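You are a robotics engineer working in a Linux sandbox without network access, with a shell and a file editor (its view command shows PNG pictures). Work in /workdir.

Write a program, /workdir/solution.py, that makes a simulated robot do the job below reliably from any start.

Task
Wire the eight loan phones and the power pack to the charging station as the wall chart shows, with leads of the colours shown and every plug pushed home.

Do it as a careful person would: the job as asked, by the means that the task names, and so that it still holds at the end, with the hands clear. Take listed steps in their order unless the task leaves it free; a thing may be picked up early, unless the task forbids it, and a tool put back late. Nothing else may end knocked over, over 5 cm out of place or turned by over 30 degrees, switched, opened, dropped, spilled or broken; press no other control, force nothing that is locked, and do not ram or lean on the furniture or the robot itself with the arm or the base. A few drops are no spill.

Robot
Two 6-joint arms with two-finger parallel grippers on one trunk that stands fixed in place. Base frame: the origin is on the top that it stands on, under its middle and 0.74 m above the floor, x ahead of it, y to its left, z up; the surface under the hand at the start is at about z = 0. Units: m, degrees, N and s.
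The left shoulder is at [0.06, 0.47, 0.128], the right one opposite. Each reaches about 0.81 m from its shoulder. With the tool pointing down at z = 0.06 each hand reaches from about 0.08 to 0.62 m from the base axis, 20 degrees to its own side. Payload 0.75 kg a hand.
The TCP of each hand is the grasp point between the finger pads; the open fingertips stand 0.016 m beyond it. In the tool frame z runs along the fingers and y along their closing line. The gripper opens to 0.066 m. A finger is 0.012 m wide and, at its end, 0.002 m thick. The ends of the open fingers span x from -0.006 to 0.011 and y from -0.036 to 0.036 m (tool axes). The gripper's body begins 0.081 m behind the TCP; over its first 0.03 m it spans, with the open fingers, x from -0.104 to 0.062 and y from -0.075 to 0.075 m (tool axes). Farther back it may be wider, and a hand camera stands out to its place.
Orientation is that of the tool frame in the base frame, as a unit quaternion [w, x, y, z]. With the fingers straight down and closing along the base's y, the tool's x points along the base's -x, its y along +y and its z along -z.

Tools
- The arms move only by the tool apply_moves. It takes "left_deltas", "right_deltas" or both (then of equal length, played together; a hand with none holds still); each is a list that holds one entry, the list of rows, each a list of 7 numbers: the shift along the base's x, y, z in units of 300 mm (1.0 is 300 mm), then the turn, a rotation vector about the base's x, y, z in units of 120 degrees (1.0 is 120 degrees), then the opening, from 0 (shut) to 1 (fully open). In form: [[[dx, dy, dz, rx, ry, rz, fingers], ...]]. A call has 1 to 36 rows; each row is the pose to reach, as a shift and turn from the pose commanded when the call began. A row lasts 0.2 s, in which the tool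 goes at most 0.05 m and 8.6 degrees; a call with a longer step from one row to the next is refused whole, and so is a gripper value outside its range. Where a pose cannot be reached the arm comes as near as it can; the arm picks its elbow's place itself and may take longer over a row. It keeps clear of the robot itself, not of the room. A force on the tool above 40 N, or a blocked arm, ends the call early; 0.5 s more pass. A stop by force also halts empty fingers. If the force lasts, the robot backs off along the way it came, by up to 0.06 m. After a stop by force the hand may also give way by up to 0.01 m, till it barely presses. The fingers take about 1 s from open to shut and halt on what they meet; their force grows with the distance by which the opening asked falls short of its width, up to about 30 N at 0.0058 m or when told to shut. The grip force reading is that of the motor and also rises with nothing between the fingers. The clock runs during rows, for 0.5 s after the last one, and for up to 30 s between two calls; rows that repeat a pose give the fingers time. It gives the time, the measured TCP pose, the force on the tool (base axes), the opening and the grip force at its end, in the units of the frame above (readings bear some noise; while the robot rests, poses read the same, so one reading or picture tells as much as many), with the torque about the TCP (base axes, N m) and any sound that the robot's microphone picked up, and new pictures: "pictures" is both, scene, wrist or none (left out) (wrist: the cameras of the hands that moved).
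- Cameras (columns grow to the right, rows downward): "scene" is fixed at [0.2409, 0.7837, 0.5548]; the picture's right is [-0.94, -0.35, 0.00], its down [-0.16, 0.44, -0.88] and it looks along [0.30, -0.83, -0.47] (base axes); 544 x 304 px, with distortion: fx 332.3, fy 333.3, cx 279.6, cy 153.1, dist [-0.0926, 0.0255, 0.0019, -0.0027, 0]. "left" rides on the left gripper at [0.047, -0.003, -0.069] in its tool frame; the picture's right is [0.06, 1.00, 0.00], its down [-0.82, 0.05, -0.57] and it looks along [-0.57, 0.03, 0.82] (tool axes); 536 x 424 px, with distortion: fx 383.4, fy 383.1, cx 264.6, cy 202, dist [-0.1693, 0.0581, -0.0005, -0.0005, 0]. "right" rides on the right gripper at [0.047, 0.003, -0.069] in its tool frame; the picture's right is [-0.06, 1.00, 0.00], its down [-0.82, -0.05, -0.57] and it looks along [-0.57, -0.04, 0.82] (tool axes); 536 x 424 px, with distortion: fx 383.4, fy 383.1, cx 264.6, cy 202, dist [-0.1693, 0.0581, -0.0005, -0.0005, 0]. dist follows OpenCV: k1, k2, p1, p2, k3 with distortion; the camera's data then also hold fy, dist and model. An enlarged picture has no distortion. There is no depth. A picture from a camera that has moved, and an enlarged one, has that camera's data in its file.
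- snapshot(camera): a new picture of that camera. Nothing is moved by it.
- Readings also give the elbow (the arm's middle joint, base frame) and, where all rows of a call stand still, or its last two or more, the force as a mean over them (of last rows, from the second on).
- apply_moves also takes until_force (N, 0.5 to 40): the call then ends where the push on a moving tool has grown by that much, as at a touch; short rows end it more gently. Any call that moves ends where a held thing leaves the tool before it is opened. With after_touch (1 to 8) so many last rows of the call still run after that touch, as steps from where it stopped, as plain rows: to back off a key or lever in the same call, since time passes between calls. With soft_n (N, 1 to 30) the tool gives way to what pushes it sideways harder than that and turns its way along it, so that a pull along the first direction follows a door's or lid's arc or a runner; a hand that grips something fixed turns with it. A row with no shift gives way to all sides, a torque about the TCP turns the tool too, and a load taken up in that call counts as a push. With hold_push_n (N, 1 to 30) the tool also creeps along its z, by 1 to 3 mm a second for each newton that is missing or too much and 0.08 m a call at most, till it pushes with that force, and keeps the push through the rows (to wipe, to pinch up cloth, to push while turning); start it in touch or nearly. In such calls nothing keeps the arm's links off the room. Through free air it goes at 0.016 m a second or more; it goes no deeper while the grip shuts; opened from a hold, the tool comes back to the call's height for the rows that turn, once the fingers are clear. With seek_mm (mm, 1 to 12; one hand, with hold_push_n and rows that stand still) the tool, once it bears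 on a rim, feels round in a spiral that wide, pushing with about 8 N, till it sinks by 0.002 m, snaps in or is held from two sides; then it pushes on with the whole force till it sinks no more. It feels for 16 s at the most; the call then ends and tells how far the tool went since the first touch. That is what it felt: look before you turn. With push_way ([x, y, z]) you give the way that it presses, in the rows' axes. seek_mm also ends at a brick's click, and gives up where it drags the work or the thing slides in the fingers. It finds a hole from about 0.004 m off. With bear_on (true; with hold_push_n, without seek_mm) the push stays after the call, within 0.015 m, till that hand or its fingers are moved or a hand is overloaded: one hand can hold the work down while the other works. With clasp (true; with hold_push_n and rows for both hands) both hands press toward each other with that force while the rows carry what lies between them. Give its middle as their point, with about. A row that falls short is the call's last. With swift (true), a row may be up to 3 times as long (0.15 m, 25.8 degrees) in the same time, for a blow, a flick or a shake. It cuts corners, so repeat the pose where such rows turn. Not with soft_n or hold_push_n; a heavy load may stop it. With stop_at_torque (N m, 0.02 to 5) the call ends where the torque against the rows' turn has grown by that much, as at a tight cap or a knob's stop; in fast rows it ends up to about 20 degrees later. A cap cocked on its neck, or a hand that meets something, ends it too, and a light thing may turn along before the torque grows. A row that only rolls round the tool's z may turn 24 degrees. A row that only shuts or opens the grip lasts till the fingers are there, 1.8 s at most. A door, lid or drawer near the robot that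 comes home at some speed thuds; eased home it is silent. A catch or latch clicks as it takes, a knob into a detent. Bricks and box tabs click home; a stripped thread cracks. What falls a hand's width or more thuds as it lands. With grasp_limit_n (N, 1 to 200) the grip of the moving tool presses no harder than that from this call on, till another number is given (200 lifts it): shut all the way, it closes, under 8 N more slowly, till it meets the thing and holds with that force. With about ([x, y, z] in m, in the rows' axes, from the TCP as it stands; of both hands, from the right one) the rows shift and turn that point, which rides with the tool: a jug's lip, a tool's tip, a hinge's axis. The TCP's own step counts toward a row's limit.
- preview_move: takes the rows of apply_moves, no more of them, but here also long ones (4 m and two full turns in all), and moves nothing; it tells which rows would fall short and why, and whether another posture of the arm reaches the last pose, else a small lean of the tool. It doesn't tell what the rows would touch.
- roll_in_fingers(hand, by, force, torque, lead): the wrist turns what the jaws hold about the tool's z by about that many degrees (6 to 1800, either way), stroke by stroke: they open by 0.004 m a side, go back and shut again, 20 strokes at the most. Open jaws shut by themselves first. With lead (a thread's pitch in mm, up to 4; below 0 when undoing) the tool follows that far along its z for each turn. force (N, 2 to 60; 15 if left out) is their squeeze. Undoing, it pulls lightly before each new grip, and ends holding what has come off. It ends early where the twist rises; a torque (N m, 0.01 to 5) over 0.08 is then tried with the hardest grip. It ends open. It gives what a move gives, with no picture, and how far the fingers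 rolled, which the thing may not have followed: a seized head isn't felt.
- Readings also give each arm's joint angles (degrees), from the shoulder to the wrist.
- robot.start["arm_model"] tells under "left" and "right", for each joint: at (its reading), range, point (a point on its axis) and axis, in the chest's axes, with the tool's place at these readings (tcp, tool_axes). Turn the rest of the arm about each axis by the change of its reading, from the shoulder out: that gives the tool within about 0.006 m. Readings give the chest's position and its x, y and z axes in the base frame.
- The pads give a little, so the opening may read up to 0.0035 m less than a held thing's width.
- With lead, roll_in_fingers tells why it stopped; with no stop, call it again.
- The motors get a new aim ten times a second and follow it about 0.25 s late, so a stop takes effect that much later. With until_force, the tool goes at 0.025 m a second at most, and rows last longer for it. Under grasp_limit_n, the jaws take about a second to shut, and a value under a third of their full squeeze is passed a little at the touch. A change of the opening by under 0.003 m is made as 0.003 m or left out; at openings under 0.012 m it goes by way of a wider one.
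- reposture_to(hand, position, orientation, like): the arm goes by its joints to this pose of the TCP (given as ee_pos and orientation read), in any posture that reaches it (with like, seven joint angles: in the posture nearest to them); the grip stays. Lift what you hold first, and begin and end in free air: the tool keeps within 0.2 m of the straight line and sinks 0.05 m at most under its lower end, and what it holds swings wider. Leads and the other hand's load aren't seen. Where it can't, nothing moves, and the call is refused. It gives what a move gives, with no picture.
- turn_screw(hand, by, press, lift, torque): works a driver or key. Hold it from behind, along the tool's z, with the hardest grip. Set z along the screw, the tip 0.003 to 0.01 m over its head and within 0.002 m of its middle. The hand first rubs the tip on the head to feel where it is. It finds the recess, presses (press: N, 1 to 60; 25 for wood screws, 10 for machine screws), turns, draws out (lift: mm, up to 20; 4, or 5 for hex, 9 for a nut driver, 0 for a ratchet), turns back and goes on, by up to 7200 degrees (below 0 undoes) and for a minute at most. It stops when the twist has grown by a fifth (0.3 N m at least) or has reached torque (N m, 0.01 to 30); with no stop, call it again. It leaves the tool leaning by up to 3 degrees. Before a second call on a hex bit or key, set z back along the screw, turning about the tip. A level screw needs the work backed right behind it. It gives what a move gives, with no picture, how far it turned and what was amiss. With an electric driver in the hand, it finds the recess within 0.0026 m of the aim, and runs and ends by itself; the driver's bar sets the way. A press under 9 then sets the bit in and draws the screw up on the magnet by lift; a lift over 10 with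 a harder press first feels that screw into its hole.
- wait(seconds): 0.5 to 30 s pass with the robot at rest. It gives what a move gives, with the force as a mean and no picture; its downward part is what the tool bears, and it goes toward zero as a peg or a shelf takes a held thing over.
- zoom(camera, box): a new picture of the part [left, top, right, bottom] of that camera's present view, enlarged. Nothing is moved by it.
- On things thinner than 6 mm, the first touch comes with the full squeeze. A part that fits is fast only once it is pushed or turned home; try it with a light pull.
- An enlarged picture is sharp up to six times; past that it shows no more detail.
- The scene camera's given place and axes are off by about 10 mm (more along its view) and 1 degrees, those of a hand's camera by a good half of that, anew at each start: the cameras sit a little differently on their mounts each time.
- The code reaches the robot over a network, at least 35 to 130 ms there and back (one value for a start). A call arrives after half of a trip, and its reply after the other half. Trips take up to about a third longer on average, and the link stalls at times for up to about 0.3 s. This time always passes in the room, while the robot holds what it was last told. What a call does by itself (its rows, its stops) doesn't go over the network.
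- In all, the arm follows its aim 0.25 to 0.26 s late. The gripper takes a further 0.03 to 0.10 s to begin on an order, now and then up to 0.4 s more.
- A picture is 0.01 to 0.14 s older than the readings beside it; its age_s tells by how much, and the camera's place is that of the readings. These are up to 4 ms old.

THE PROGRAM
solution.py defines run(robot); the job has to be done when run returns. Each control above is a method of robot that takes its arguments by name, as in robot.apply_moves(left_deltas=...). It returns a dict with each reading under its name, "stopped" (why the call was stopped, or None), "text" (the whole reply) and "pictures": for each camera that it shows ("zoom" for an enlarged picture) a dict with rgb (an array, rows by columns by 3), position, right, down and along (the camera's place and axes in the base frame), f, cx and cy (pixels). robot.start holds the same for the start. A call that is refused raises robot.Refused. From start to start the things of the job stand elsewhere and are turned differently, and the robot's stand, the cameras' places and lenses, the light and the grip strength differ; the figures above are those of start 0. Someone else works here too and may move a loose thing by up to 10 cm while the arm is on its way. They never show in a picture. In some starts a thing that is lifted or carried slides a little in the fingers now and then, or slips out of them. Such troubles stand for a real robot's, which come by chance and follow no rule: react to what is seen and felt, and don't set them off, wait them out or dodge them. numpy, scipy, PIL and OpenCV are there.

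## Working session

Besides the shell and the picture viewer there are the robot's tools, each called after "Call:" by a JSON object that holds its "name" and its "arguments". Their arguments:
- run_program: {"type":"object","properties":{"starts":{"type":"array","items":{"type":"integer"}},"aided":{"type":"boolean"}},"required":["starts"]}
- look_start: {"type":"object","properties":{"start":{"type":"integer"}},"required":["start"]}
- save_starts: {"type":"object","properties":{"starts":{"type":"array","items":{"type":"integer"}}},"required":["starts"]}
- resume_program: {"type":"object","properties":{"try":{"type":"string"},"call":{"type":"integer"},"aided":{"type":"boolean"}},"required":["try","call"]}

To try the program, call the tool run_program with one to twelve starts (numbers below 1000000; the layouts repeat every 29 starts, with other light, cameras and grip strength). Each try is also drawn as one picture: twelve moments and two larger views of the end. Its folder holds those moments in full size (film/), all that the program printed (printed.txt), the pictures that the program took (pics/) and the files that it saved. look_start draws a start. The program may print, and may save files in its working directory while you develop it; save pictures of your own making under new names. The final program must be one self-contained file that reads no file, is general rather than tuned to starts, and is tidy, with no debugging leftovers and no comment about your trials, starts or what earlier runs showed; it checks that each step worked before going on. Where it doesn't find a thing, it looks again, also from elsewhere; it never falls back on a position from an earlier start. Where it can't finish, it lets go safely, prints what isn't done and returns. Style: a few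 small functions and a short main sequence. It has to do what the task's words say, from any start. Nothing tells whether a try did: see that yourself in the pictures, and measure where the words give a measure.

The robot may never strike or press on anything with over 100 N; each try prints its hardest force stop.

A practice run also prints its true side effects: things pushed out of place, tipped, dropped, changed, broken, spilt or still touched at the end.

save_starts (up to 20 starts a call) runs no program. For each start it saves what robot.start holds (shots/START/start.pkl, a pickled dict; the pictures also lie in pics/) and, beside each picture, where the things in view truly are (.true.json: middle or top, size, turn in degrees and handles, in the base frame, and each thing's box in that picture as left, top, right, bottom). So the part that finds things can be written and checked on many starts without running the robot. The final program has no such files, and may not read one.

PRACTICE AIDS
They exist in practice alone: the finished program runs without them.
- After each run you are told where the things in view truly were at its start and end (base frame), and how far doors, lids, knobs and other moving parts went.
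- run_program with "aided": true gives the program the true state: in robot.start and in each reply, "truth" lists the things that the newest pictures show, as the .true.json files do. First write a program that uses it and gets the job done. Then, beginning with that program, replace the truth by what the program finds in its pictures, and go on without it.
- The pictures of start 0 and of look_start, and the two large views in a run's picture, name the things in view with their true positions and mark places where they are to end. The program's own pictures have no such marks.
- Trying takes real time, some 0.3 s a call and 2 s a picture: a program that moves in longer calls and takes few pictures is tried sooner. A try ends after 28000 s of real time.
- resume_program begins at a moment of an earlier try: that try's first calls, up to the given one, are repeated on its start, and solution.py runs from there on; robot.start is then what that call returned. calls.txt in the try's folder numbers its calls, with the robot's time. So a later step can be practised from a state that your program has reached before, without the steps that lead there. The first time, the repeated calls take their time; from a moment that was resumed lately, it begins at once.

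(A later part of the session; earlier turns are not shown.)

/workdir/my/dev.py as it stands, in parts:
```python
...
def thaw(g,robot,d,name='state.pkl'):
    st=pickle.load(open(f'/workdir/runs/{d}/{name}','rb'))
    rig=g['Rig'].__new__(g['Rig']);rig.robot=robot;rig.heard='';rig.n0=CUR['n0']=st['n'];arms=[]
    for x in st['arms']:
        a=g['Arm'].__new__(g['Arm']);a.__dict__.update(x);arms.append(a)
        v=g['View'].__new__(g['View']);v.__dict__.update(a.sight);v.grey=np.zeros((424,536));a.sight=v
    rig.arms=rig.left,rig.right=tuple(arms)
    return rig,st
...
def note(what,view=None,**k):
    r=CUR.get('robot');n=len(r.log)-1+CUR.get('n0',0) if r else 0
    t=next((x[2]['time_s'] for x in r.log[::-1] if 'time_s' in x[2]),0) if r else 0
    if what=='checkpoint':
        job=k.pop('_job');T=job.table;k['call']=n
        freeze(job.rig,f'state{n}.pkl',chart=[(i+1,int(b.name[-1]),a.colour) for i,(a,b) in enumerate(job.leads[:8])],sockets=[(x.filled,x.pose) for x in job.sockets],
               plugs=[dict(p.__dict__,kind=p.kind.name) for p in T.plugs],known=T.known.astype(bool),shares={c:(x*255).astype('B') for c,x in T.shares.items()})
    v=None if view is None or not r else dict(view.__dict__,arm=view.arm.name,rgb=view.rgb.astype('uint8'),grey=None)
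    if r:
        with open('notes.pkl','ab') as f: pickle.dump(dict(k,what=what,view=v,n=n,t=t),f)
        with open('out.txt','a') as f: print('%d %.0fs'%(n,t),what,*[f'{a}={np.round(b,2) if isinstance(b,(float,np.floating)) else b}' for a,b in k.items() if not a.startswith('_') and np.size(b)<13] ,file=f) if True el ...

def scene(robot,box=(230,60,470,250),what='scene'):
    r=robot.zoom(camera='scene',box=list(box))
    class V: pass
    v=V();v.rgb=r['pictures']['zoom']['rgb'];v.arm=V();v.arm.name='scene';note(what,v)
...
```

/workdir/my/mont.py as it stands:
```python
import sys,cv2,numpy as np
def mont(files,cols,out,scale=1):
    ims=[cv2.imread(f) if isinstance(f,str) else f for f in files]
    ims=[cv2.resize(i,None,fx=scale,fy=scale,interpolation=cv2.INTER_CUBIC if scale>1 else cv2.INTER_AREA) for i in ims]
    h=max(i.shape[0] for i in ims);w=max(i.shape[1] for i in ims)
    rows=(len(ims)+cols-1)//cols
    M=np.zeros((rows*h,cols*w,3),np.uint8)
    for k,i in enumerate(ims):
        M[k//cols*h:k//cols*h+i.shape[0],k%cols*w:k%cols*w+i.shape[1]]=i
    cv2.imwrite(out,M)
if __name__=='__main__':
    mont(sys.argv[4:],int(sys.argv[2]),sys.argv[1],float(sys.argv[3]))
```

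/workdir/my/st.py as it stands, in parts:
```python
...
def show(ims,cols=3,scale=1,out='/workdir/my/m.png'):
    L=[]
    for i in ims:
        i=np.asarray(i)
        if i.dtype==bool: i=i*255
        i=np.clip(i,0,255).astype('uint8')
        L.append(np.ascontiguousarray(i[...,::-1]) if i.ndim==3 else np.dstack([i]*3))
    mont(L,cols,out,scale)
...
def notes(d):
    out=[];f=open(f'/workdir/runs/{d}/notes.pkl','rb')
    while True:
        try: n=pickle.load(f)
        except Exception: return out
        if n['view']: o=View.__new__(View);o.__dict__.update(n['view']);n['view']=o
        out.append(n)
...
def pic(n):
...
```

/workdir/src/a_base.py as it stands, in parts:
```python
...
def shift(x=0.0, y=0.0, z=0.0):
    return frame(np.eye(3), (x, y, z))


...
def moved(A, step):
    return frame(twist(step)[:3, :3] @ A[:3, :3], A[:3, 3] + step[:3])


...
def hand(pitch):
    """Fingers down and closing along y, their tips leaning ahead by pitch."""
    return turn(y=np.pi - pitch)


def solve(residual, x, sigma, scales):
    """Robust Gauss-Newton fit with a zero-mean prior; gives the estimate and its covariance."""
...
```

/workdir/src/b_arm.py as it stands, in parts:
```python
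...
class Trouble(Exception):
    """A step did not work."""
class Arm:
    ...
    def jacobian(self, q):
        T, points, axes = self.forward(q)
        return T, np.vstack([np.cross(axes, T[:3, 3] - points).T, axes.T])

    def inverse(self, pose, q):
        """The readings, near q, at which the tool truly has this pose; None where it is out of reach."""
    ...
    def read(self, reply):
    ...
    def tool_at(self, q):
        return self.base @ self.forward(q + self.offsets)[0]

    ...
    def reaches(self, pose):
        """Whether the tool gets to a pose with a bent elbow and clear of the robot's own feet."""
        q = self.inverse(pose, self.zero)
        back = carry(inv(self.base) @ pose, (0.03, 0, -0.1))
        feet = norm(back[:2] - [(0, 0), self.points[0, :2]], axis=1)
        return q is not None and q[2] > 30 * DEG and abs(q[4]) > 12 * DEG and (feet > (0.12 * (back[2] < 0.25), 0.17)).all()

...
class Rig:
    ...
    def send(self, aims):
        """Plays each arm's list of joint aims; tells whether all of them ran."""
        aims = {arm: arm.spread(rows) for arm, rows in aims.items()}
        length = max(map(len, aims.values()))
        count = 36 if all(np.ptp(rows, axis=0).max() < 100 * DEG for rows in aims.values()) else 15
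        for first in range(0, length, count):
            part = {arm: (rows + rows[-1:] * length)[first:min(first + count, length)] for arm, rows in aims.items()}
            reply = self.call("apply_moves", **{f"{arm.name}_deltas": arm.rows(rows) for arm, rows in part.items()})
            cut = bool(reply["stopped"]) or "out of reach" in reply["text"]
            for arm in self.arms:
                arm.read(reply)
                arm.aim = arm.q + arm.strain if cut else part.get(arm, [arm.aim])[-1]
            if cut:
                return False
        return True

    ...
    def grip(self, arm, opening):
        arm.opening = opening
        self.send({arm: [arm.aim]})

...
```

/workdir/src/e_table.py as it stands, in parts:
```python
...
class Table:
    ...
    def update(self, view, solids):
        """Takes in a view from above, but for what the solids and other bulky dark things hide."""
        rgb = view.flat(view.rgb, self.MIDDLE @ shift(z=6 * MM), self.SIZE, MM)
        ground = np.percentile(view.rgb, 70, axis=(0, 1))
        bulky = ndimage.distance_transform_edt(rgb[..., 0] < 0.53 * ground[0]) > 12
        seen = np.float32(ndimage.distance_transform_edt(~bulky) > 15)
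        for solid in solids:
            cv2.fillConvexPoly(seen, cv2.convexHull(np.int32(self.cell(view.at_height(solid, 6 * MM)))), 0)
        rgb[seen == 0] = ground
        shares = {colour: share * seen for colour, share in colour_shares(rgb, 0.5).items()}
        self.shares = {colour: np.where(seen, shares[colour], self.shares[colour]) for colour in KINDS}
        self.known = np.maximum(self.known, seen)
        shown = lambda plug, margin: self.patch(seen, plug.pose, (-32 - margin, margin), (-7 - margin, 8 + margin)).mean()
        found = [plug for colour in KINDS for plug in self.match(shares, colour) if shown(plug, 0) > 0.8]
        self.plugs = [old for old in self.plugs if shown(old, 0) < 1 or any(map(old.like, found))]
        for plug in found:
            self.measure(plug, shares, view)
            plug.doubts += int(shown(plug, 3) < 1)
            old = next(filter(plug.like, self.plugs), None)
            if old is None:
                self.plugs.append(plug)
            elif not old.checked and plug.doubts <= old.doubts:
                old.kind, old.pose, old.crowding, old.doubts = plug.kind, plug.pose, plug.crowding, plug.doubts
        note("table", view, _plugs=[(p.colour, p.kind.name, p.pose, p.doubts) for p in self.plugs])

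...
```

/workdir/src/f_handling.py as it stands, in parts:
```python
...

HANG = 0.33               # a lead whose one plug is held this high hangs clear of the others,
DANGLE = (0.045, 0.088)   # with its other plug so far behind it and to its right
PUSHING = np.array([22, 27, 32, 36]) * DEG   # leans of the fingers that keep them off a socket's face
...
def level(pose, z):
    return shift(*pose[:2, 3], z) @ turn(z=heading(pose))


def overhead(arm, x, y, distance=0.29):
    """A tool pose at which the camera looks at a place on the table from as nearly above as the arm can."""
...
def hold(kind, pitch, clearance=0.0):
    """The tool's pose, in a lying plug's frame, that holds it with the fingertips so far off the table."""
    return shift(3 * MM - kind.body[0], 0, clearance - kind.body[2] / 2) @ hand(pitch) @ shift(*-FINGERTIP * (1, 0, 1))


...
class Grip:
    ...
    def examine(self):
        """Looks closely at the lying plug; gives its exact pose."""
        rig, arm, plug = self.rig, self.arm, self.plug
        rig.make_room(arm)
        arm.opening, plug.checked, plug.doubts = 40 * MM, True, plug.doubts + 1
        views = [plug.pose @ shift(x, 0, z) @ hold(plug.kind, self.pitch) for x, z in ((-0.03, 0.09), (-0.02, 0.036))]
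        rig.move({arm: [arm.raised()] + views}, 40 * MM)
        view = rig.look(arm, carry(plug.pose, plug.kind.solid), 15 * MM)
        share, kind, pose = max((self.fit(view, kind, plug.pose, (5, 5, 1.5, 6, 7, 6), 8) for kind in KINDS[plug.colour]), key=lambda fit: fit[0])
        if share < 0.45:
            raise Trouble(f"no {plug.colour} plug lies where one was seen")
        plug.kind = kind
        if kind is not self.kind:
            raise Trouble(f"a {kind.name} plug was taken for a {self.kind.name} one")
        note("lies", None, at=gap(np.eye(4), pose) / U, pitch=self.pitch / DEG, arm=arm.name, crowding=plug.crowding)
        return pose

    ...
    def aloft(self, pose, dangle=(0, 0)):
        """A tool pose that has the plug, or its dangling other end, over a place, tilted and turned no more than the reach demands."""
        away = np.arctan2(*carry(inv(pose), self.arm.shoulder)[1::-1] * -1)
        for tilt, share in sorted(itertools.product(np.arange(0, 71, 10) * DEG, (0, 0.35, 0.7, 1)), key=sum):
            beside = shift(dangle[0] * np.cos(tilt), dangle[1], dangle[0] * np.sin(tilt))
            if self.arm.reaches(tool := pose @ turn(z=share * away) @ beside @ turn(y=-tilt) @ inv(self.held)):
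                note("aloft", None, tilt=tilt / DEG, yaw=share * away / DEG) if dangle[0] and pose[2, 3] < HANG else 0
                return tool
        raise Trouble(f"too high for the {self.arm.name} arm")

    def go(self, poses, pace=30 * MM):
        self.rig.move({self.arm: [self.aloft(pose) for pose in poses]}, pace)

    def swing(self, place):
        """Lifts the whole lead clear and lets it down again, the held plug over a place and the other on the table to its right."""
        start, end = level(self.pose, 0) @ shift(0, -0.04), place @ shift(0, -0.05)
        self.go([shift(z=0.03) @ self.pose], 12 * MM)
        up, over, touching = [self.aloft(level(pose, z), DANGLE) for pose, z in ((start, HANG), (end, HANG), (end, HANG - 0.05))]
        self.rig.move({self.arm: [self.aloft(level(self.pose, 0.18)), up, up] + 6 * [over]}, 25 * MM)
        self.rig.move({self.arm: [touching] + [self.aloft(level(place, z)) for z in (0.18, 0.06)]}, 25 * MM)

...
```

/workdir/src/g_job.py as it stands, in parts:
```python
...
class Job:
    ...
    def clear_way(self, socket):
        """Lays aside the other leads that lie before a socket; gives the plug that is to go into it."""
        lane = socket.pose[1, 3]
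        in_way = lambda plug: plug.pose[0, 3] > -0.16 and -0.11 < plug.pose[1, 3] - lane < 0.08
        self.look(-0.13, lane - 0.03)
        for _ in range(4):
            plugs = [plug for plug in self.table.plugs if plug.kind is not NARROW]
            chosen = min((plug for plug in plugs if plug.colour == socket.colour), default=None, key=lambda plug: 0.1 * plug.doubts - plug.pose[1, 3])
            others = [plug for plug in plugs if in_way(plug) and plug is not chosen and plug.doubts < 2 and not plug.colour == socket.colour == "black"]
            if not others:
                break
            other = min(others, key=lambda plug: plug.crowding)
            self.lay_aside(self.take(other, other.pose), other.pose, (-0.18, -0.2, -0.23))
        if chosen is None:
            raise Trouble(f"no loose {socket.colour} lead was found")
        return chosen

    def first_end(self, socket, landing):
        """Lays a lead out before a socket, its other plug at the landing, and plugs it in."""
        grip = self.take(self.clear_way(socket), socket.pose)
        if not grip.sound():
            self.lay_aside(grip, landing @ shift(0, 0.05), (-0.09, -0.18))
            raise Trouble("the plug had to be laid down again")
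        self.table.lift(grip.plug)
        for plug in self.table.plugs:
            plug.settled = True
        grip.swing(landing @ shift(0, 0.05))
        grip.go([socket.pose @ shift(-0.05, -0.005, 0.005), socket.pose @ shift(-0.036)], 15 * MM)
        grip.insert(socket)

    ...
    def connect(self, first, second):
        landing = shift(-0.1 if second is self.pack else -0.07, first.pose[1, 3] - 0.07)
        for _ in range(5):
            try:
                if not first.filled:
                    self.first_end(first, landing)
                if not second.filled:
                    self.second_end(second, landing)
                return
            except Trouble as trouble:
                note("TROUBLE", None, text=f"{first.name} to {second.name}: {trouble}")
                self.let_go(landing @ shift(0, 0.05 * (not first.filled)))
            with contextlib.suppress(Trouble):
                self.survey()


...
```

View /workdir/my/m.png

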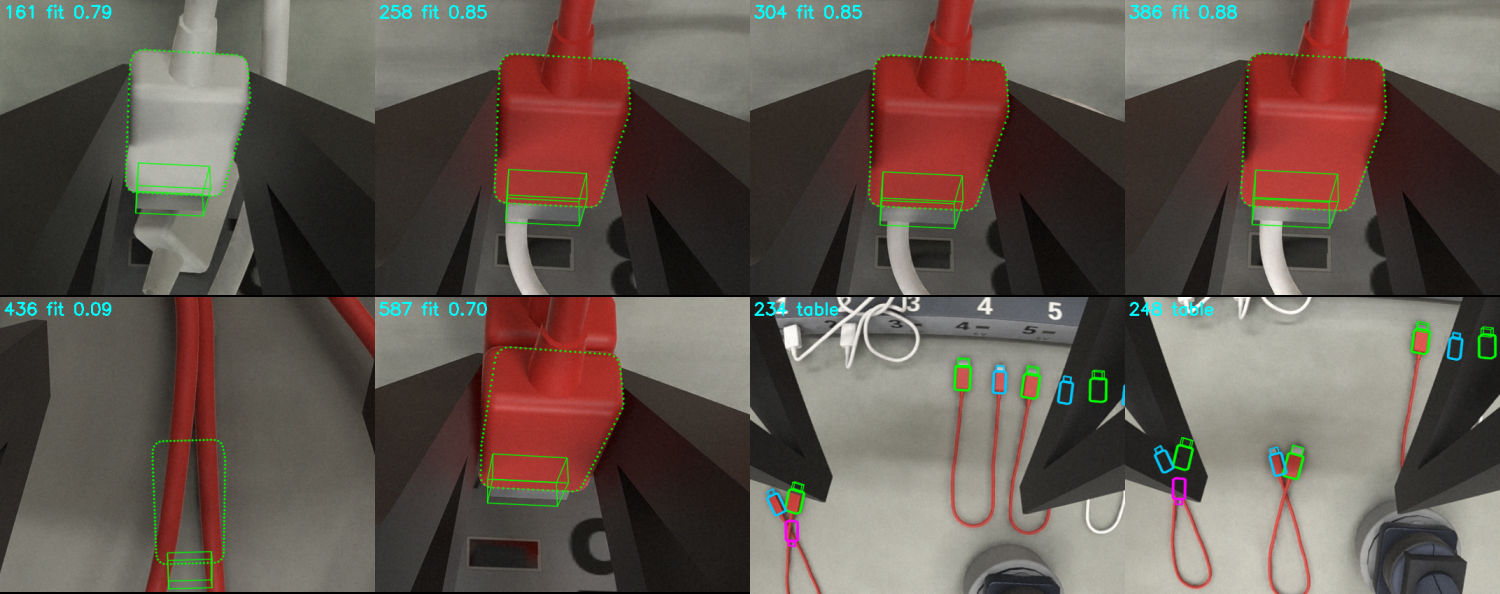

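```bash
cd /workdir; cat > my/ed.py <<'E'
def ed(p,*pairs):
    p=p if p.startswith('/') else '/workdir/src/'+p
    s=open(p).read()
    for a,b in zip(pairs[::2],pairs[1::2]):
        if '...' in a and a not in s:
            x,y=a.split('...');i=s.index(x);j=s.index(y,i+len(x))+len(y);assert s.count(x)==1,x;s=s[:i]+b+s[j:]
        else:
            assert s.count(a)==1,(s.count(a),a);s=s.replace(a,b)
    open(p,'w').write(s)
E
cd my; python - <<'E'
from ed import ed
ed('b_arm.py','''    def inverse(self, pose, q):...        return None

''','''    def inverse(self, pose, q, free=6):
        """The readings, near q, at which the tool truly has this pose, or with three free joints its position; else None."""
        pose = inv(self.base) @ pose
        for _ in range(25):
            T, J = self.jacobian(q + self.offsets)
            miss, J = gap(T, pose)[:free], J[:free] * (np.arange(6) < free)
            if abs(miss).max() < 1e-5:
                return q
            step = np.linalg.solve(J.T @ J + 1e-6 * np.eye(6), J.T @ miss)
            q = q + step * min(1, 0.4 / abs(step).max())
        return None

    def posture(self, pose, near):
        """Of the two ways of the wrist that give a pose, the one within the joints' ranges that is nearer; else None."""
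        q = self.inverse(pose, near)
        if q is None:
            return None
        flipped = q + np.r_[0, 0, 0, np.pi, -2 * (q[4] + self.offsets[4]), np.pi]
        ways = [np.angle(np.exp(1j * way)) for way in (q, flipped)]
        ways = [way for way in ways if (abs(way - self.limits.mean(1)) < np.ptp(self.limits, axis=1) / 2 - 3 * DEG).all()]
        return self.inverse(pose, min(ways, key=lambda way: abs(way - near).sum() + abs(way[3]) / 2)) if ways else None

''',
'q = self.inverse(pose, self.zero)','q = self.posture(pose, self.zero)',
'''        """Joint angles, one set a row...        return course
''','''        """Joint angles, one set a row, that lead the tool on straight lines through the poses while the wrist turns evenly."""
        course = [self.q]
        for pose in poses:
            q, here, goal = course[-1], self.tool_at(course[-1]), self.posture(pose, course[-1])
            if goal is None and (goal := self.inverse(pose, q, 3)) is None:
                raise Trouble(f"out of the {self.name} arm's reach")
            low = min(here[2, 3], pose[2, 3]) < 0.05   # close to the table the hand goes gently
            rows = int(max(norm((pose - here)[:3, 3]) / (min(pace, 15 * MM) if low else pace), abs(goal - q).max() / (7.5 * DEG))) + 1
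            for share in np.arange(1, rows + 1) / rows:
                even = q + share * (goal - q)
                straight = self.inverse(moved(here, share * gap(here, pose)), even, 3)
                course.append(even if straight is None else straight)
        return course[1:]
''',
'''                arm.aim = arm.q + arm.strain if cut else part.get(arm, [arm.aim])[-1]
''','''                aim = part.get(arm, [arm.aim])[-1]
                arm.aim = arm.q + arm.strain if cut or abs(aim - arm.q).max() > 30 * DEG else aim
''')
ed('f_handling.py','DANGLE = (0.045, 0.088)','DANGLE = (0.065, 0.015)',
'dangle[0] * np.sin(tilt))','0.7 * dangle[0] * np.sin(tilt))',
'HANG = 0.33 ','HANG = 0.32 ',
'level(self.pose, 0) @ shift(0, -0.04), place','level(self.pose, 0) @ shift(-0.03, -0.03), place',
'(end, HANG - 0.05)','(end, HANG - 0.045)',
'''        if share < 0.45:
''','''        if share < 0.45:
            plug.doubts += 2
''')
ed('e_table.py','shown(old, 0) < 1 or','shown(old, 0) < 0.9 or')
ed('g_job.py','''        grip.go([socket.pose @ shift(-0.05, -0.005, 0.005), socket.pose @ shift(-0.036)], 15 * MM)
''','''        before = socket.pose @ shift(-0.034)   # coming from the side, the fingers push the cable of the phone above away
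        grip.go([shift(-0.005, landing[1, 3] + 0.05 - before[1, 3]) @ before, before], 12 * MM)
''',
'landing = shift(-0.1 if second is self.pack else -0.07, first.pose[1, 3] - 0.07)','landing = level(first.pose, 0) @ (shift(-0.1, -0.055) if second is self.pack else shift(-0.07, -0.08))',
'-0.11 < plug.pose','-0.12 < plug.pose')
ed('/workdir/my/dev.py','''if True else 0
''','''if True else 0
    if what=='TROUBLE':
        CUR['troubles']=CUR.get('troubles',0)+1
        if CUR['troubles']>=CUR.get('limit',3): raise RuntimeError('too many troubles')
''')
ed('/workdir/my/devsol.py',"    except Exception:","    except RuntimeError as e: print(e)\n    except Exception:")
E
cp devsol.py ../solution.py; cat > t3.py <<'E'
from st import *
import time
rig,st=thaw(globals(),None,'027_start21','state46.pkl');a=rig.left
a.q=np.radians([55.9,30.3,89.6,1.2,35.7,-5.]);t=time.time()
c=a.course([shift(0,0,.03)@a.tool,shift(-.07,.066,.05)@hold(NARROW,22*DEG),overhead(a,-.16,.08),shift(-.07,.3,.33)@hold(NARROW,22*DEG)],.03);print(time.time()-t)
for q in c[::3]: print(q/DEG,gap(hand(0),a.tool_at(q))/U)
t=time.time();[a.reaches(shift(.5,0,0)@hand(0)) for _ in range(10)];print(time.time()-t)
E
python t3.py
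```

```text
0.04160881042480469
[55.9  29.37 89.05  1.18 37.19 -4.98] [-74.65  84.11  30.03 -11.44 -19.73 -59.94]
[56.62 28.23 86.17 -0.92 42.42  2.16] [-75.85  82.47  51.27 -10.49 -18.66 -54.93]
[59.05 30.3  81.2  -7.13 49.15 23.45] [-79.42  77.53  55.03  -7.09 -16.94 -39.37]
[ 61.72  32.74  76.15 -13.33  55.89  44.73] [-82.99  72.59  58.78  -3.54 -17.58 -23.01]
[ 64.54  35.57  71.01 -19.53  62.62  66.01] [-86.57  67.65  62.53  -0.67 -20.53  -5.87]
[64.3  35.03 61.45 -8.24 78.04 71.79] [-119.29   68.4   106.28    0.13   -9.26    6.01]
[61.37 35.91 48.04 11.79 97.81 69.8 ] [-166.58   71.99  170.02    0.22   11.87    6.55]
[ 59.15  33.2   43.8   20.93 109.14  66.27] [-187.08   96.95  225.64    0.2    21.22    0.7 ]
[ 56.24  17.37  59.52   8.31 103.61  59.61] [-153.97  164.63  265.02   -0.76    8.      1.14]
[53.26  4.04 70.26 -4.31 98.08 52.96] [-120.86  232.32  304.4    -1.5    -6.78    0.54]
[ 49.72  -6.76  77.82 -16.93  92.55  46.3 ] [-87.76 300.   343.78  -0.   -22.    -0.  ]
0.06681942939758301
```

Call:
{"name": "run_program", "arguments": {"starts": [21,4,22]}}

```text
start 21: the program ran to its end; ended at 859 s after 527 calls; force stops 10, the hardest at 40 N; side effects: none; picture: runs/029_start21/film.png
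truly, at the start (base frame, m): white lead middle [0.25, 0.247, 0.002]; wide plug middle [0.338, 0.282, 0.004], turned -81.0 degrees; narrow plug middle [0.344, 0.242, 0.004], turned -81.0 degrees; red lead middle [0.275, 0.145, 0.002]; wide plug middle [0.368, 0.168, 0.004], turned -88.0 degrees; narrow plug middle [0.369, 0.128, 0.004], turned -88.0 degrees; white lead middle [0.283, 0.075, 0.002]; wide plug middle [0.376, 0.096, 0.004], turned -90.0 degrees; narrow plug middle [0.376, 0.056, 0.004], turned -90.0 degrees; red lead middle [0.236, 0.004, 0.002]; wide plug middle [0.329, 0.025, 0.004], turned -90.0 degrees; narrow plug middle [0.328, -0.015, 0.004], turned -90.0 degrees; red lead middle [0.256, -0.077, 0.002]; wide plug middle [0.348, -0.052, 0.004], turned -87.0 degrees; narrow plug middle [0.35, -0.092, 0.004], turned -87.0 degrees; white lead middle [0.262, -0.149, 0.002]
truly, at the end (base frame, m): white lead middle [0.369, 0.162, 0.023]; wide plug middle [0.418, 0.215, 0.028], turned -87.0 degrees; red lead middle [0.375, 0.159, 0.038]; wide plug middle [0.422, 0.147, 0.028], turned -87.0 degrees; red lead middle [0.376, -0.036, 0.024]; narrow plug middle [0.482, -0.051, 0.067], turned -95.0 degrees; white lead middle [0.394, -0.245, 0.022]; wide plug middle [0.443, -0.193, 0.028], turned -87.0 degrees; narrow plug middle [0.497, -0.257, 0.067], turned -87.0 degrees; white lead middle [0.397, -0.181, 0.037]; wide plug middle [0.447, -0.26, 0.028], turned -87.0 degrees; narrow plug middle [0.489, -0.122, 0.067], turned -86.0 degrees; red lead middle [0.393, -0.18, 0.024]; wide plug middle [0.439, -0.125, 0.028], turned -87.0 degrees; narrow plug middle [0.493, -0.189, 0.067], turned -87.0 degrees; black lead middle [0.349, -0.363, 0.013]
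not done: []
real 1375 cpu 52

start 4: the program ran to its end; ended at 428 s after 283 calls; force stops 0; side effects: cs white lead is still touched; picture: runs/029_start4/film.png
truly, at the start (base frame, m): white lead middle [0.297, 0.228, 0.002]; wide plug middle [0.384, 0.265, 0.004], turned -79.0 degrees; narrow plug middle [0.391, 0.225, 0.004], turned -79.0 degrees; red lead middle [0.276, 0.169, 0.002]; wide plug middle [0.369, 0.191, 0.004], turned -90.0 degrees; narrow plug middle [0.369, 0.151, 0.004], turned -90.0 degrees; white lead middle [0.262, 0.059, 0.002]; wide plug middle [0.348, 0.1, 0.004], turned -77.0 degrees; narrow plug middle [0.357, 0.06, 0.004], turned -77.0 degrees; red lead middle [0.252, -0.012, 0.002]; wide plug middle [0.342, 0.019, 0.004], turned -83.0 degrees; narrow plug middle [0.346, -0.021, 0.004], turned -83.0 degrees; red lead middle [0.309, -0.059, 0.002]; wide plug middle [0.403, -0.043, 0.004], turned -93.0 degrees; narrow plug middle [0.401, -0.083, 0.004], turned -93.0 degrees; white lead middle [0.291, -0.171, 0.002]
truly, at the end (base frame, m): white lead middle [0.395, 0.164, 0.022]; wide plug middle [0.448, 0.213, 0.028], turned -91.0 degrees; narrow plug middle [0.497, 0.144, 0.067], turned -91.0 degrees; red lead middle [0.412, 0.171, 0.031]; wide plug middle [0.422, 0.062, 0.01], turned 169.0 degrees; narrow plug middle [0.499, 0.212, 0.067], turned -91.0 degrees; white lead middle [0.4, 0.094, 0.018]; wide plug middle [0.447, 0.145, 0.028], turned -91.0 degrees; narrow plug middle [0.494, 0.077, 0.066], turned -92.0 degrees; red lead middle [0.172, 0.044, 0.002]; wide plug middle [0.265, 0.056, 0.004], turned -96.0 degrees; narrow plug middle [0.263, 0.012, 0.004], turned -98.0 degrees; red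 lead middle [0.17, -0.045, 0.003]; wide plug middle [0.261, -0.041, 0.006], turned -103.0 degrees; narrow plug middle [0.262, -0.071, 0.004], turned -95.0 degrees; white lead middle [0.291, -0.171, 0.002]
too many troubles
real 728 cpu 32

start 22: the program ran to its end; ended at 439 s after 264 calls; force stops 0; side effects: none; picture: runs/029_start22/film.png
truly, at the start (base frame, m): white lead middle [0.117, 0.304, 0.002]; wide plug middle [0.205, 0.339, 0.004], turned -80.0 degrees; red lead middle [0.11, 0.189, 0.002]; wide plug middle [0.199, 0.221, 0.004], turned -82.0 degrees; white lead middle [0.068, 0.08, 0.003]; wide plug middle [0.162, 0.094, 0.004], turned -94.0 degrees; red lead middle [0.133, 0.049, 0.002]; wide plug middle [0.226, 0.07, 0.004], turned -90.0 degrees; red lead middle [0.129, -0.017, 0.002]; white lead middle [0.133, -0.102, 0.002]; wide plug middle [0.226, -0.082, 0.004], turned -90.0 degrees; white lead middle [0.111, -0.18, 0.002]; wide plug middle [0.203, -0.158, 0.004], turned -89.0 degrees; red lead middle [0.111, -0.249, 0.002]; wide plug middle [0.206, -0.237, 0.004], turned -95.0 degrees; black lead middle [0.056, -0.327, 0.002]
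truly, at the end (base frame, m): white lead middle [0.205, 0.207, 0.023]; red lead middle [0.212, 0.204, 0.038]; wide plug middle [0.26, 0.123, 0.028], turned -88.0 degrees; white lead middle [0.208, 0.139, 0.023]; wide plug middle [0.258, 0.191, 0.028], turned -88.0 degrees; red lead middle [-0.003, 0.166, 0.004]; wide plug middle [0.083, 0.148, 0.007], turned -123.0 degrees; narrow plug middle [0.079, 0.109, 0.004], turned -112.0 degrees; red lead middle [-0.06, -0.119, 0.003]; wide plug middle [0.036, -0.091, 0.006], turned -86.0 degrees; narrow plug middle [0.026, -0.163, 0.004], turned -101.0 degrees; white lead middle [0.133, -0.102, 0.002]; wide plug middle [0.226, -0.082, 0.004], turned -90.0 degrees; white lead middle [0.111, -0.18, 0.002]; wide plug middle [0.203, -0.158, 0.004], turned -89.0 degrees; red lead middle [0.111, -0.249, 0.002]
too many troubles
real 717 cpu 31
```

```bash
cd /workdir; cat > my/s.sh <<'E'
#!/bin/bash
for d in /workdir/runs/$1_*; do echo == $(basename $d); grep "${2:-TROUBLE\|landed\|PARK\|stopped\|pop}" $d/out.txt | sed 's/\([0-9]\)\.[0-9]*/\1/g; s/  */ /g; s/colour=//; s/kind=//; s/text=//' | cut -c1-110; done
E
chmod +x my/s.sh; my/s.sh 029
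```

```text
== 029_start21
53 54s PARK white wide at=[-230 244 4 0 0 -22]
67 84s PARK red wide at=[-180 183 4 0 0 0 ]
96 137s landed off=[ 30 -1 3 0 0 -18 ] crowding=1
106 154s reply heard: snap | stopped in row 2 (left hand): the force on the tool passed its limit at 40 N (the
115 168s PARK red wide at=[-180 101 4 0 0 0 ]
145 224s landed off=[ 11 -23 3 0 0 -30 ] crowding=0
164 251s reply heard: snap | stopped in row 2 (left hand): the force on the tool passed its limit at 40 N (the
188 289s landed off=[ 13 -17 3 0 0 -30 ] crowding=0
208 321s PARK red wide at=[-180 25 4 0 0 0 ]
232 372s reply heard: snap | stopped in row 2 (left hand): the force on the tool passed its limit at 40 N (the
238 381s landed off=[ 20 -10 3 0 0 -24 ] crowding=8
255 410s TROUBLE port 5 to the phone in bay 4: something is in the fingers' way
276 436s PARK white wide at=[-180 -45 4 0 0 0 ]
299 482s reply heard: snap | stopped in row 2 (right hand): the force on the tool passed its limit at 40 N (th
305 490s landed off=[ 3 -22 3 0 0 -36 ] crowding=32
313 506s reply stopped in row 8 (right hand): the force on the tool passed its limit at 40 N (the readings are
314 507s reply stopped in row 2 (right hand): the force on the tool passed its limit at 40 N (the readings are
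315 508s reply heard: snap | stopped in row 2 (right hand): the force on the tool passed its limit at 40 N (th
324 523s PARK white wide at=[-180 -123 4 0 0 0 ]
352 574s landed off=[-10 -25 3 0 0 -30 ] crowding=29
385 631s landed off=[ 15 -21 3 0 0 -30 ] crowding=6
403 660s PARK black barrel at=[-180 -238 5 0 0 0 ]
426 708s reply heard: snap | stopped in row 2 (right hand): the force on the tool passed its limit at 40 N (th
432 715s landed off=[ 9 -17 3 0 0 -30 ] crowding=1
441 732s reply stopped in row 2 (right hand): the force on the tool passed its limit at 40 N (the readings are
442 734s reply heard: snap | stopped in row 2 (right hand): the force on the tool passed its limit at 40 N (th
465 772s landed off=[ 6 -56 5 0 0 -48 ] crowding=7
478 792s TROUBLE DC IN to the power pack: the plug has shifted in the fingers
501 824s landed off=[ 24 -24 5 0 0 -36 ] crowding=0
== 029_start22
53 62s PARK red wide at=[-180 267 4 0 0 0 ]
67 90s PARK white wide at=[-90 197 4 0 0 0 ]
77 111s TROUBLE port 1 to the phone in bay 2: the plug had to be laid down again
114 168s landed off=[ 7 -26 3 0 0 -36 ] crowding=5
133 201s PARK white wide at=[-180 174 4 0 0 0 ]
143 221s TROUBLE port 2 to the phone in bay 3: the plug had to be laid down again
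180 278s landed off=[ 19 -19 3 0 0 -30 ] crowding=6
198 310s PARK red wide at=[-180 159 4 0 0 -22]
231 374s landed off=[ 11 -30 3 0 0 -36 ] crowding=35
250 408s PARK red wide at=[-230 -66 4 0 0 22]
264 438s TROUBLE port 4 to the phone in bay 5: no red plug lies where one was seen
== 029_start4
53 53s PARK white wide at=[-180 173 4 0 0 0 ]
67 82s PARK red wide at=[-200 383 4 0 0 22]
95 134s landed off=[ 22 -8 3 0 0 -24 ] crowding=1
136 198s landed off=[ 16 -14 3 0 0 -24 ] crowding=0
158 232s PARK red wide at=[-180 107 4 0 0 0 ]
196 298s landed off=[ 50 105 4 0 0 36 ] crowding=104
199 305s TROUBLE port 3 to the phone in bay 1: something is in the fingers' way
221 330s landed off=[ 50 105 4 0 0 36 ] crowding=104
224 336s reply heard: pop
224 336s TROUBLE port 3 to the phone in bay 1: something is in the fingers' way
246 361s landed off=[ 57 105 3 0 0 30 ] crowding=101
270 398s PARK red wide at=[-180 14 4 0 0 0 ]
283 428s TROUBLE port 4 to the phone in bay 5: no red plug lies where one was seen
```

```bash
cd /workdir/my; cat > t3.py <<'E'
from st import *
def g(r,what,*ns): 
    N=[n for n in notes(r) if n['what']==what and any(a<=n['n']<=b for a,b in [x if isinstance(x,tuple) else (x,x) for x in ns])]
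    if what=='fit': N=[max([m for m in N if m['n']==k],key=lambda m:m['share']) for k in sorted({n['n'] for n in N})]
    return N
if __name__=='__main__':
    N=eval(sys.argv[1]);show([pic(n) for n in N],int(sys.argv[2]),float(sys.argv[3]))
E
mv t3.py g.py; python g.py "g('029_start21','table',(515,530))+g('029_start21','fit',254,478)+g('029_start21','table',49)+g('029_start4','table',(166,168),(188,192))+g('029_start4','fit',283)+g('029_start22','fit',264)+g('029_start22','table',(258,262))" 4 .75
```

```text
(no output)
```

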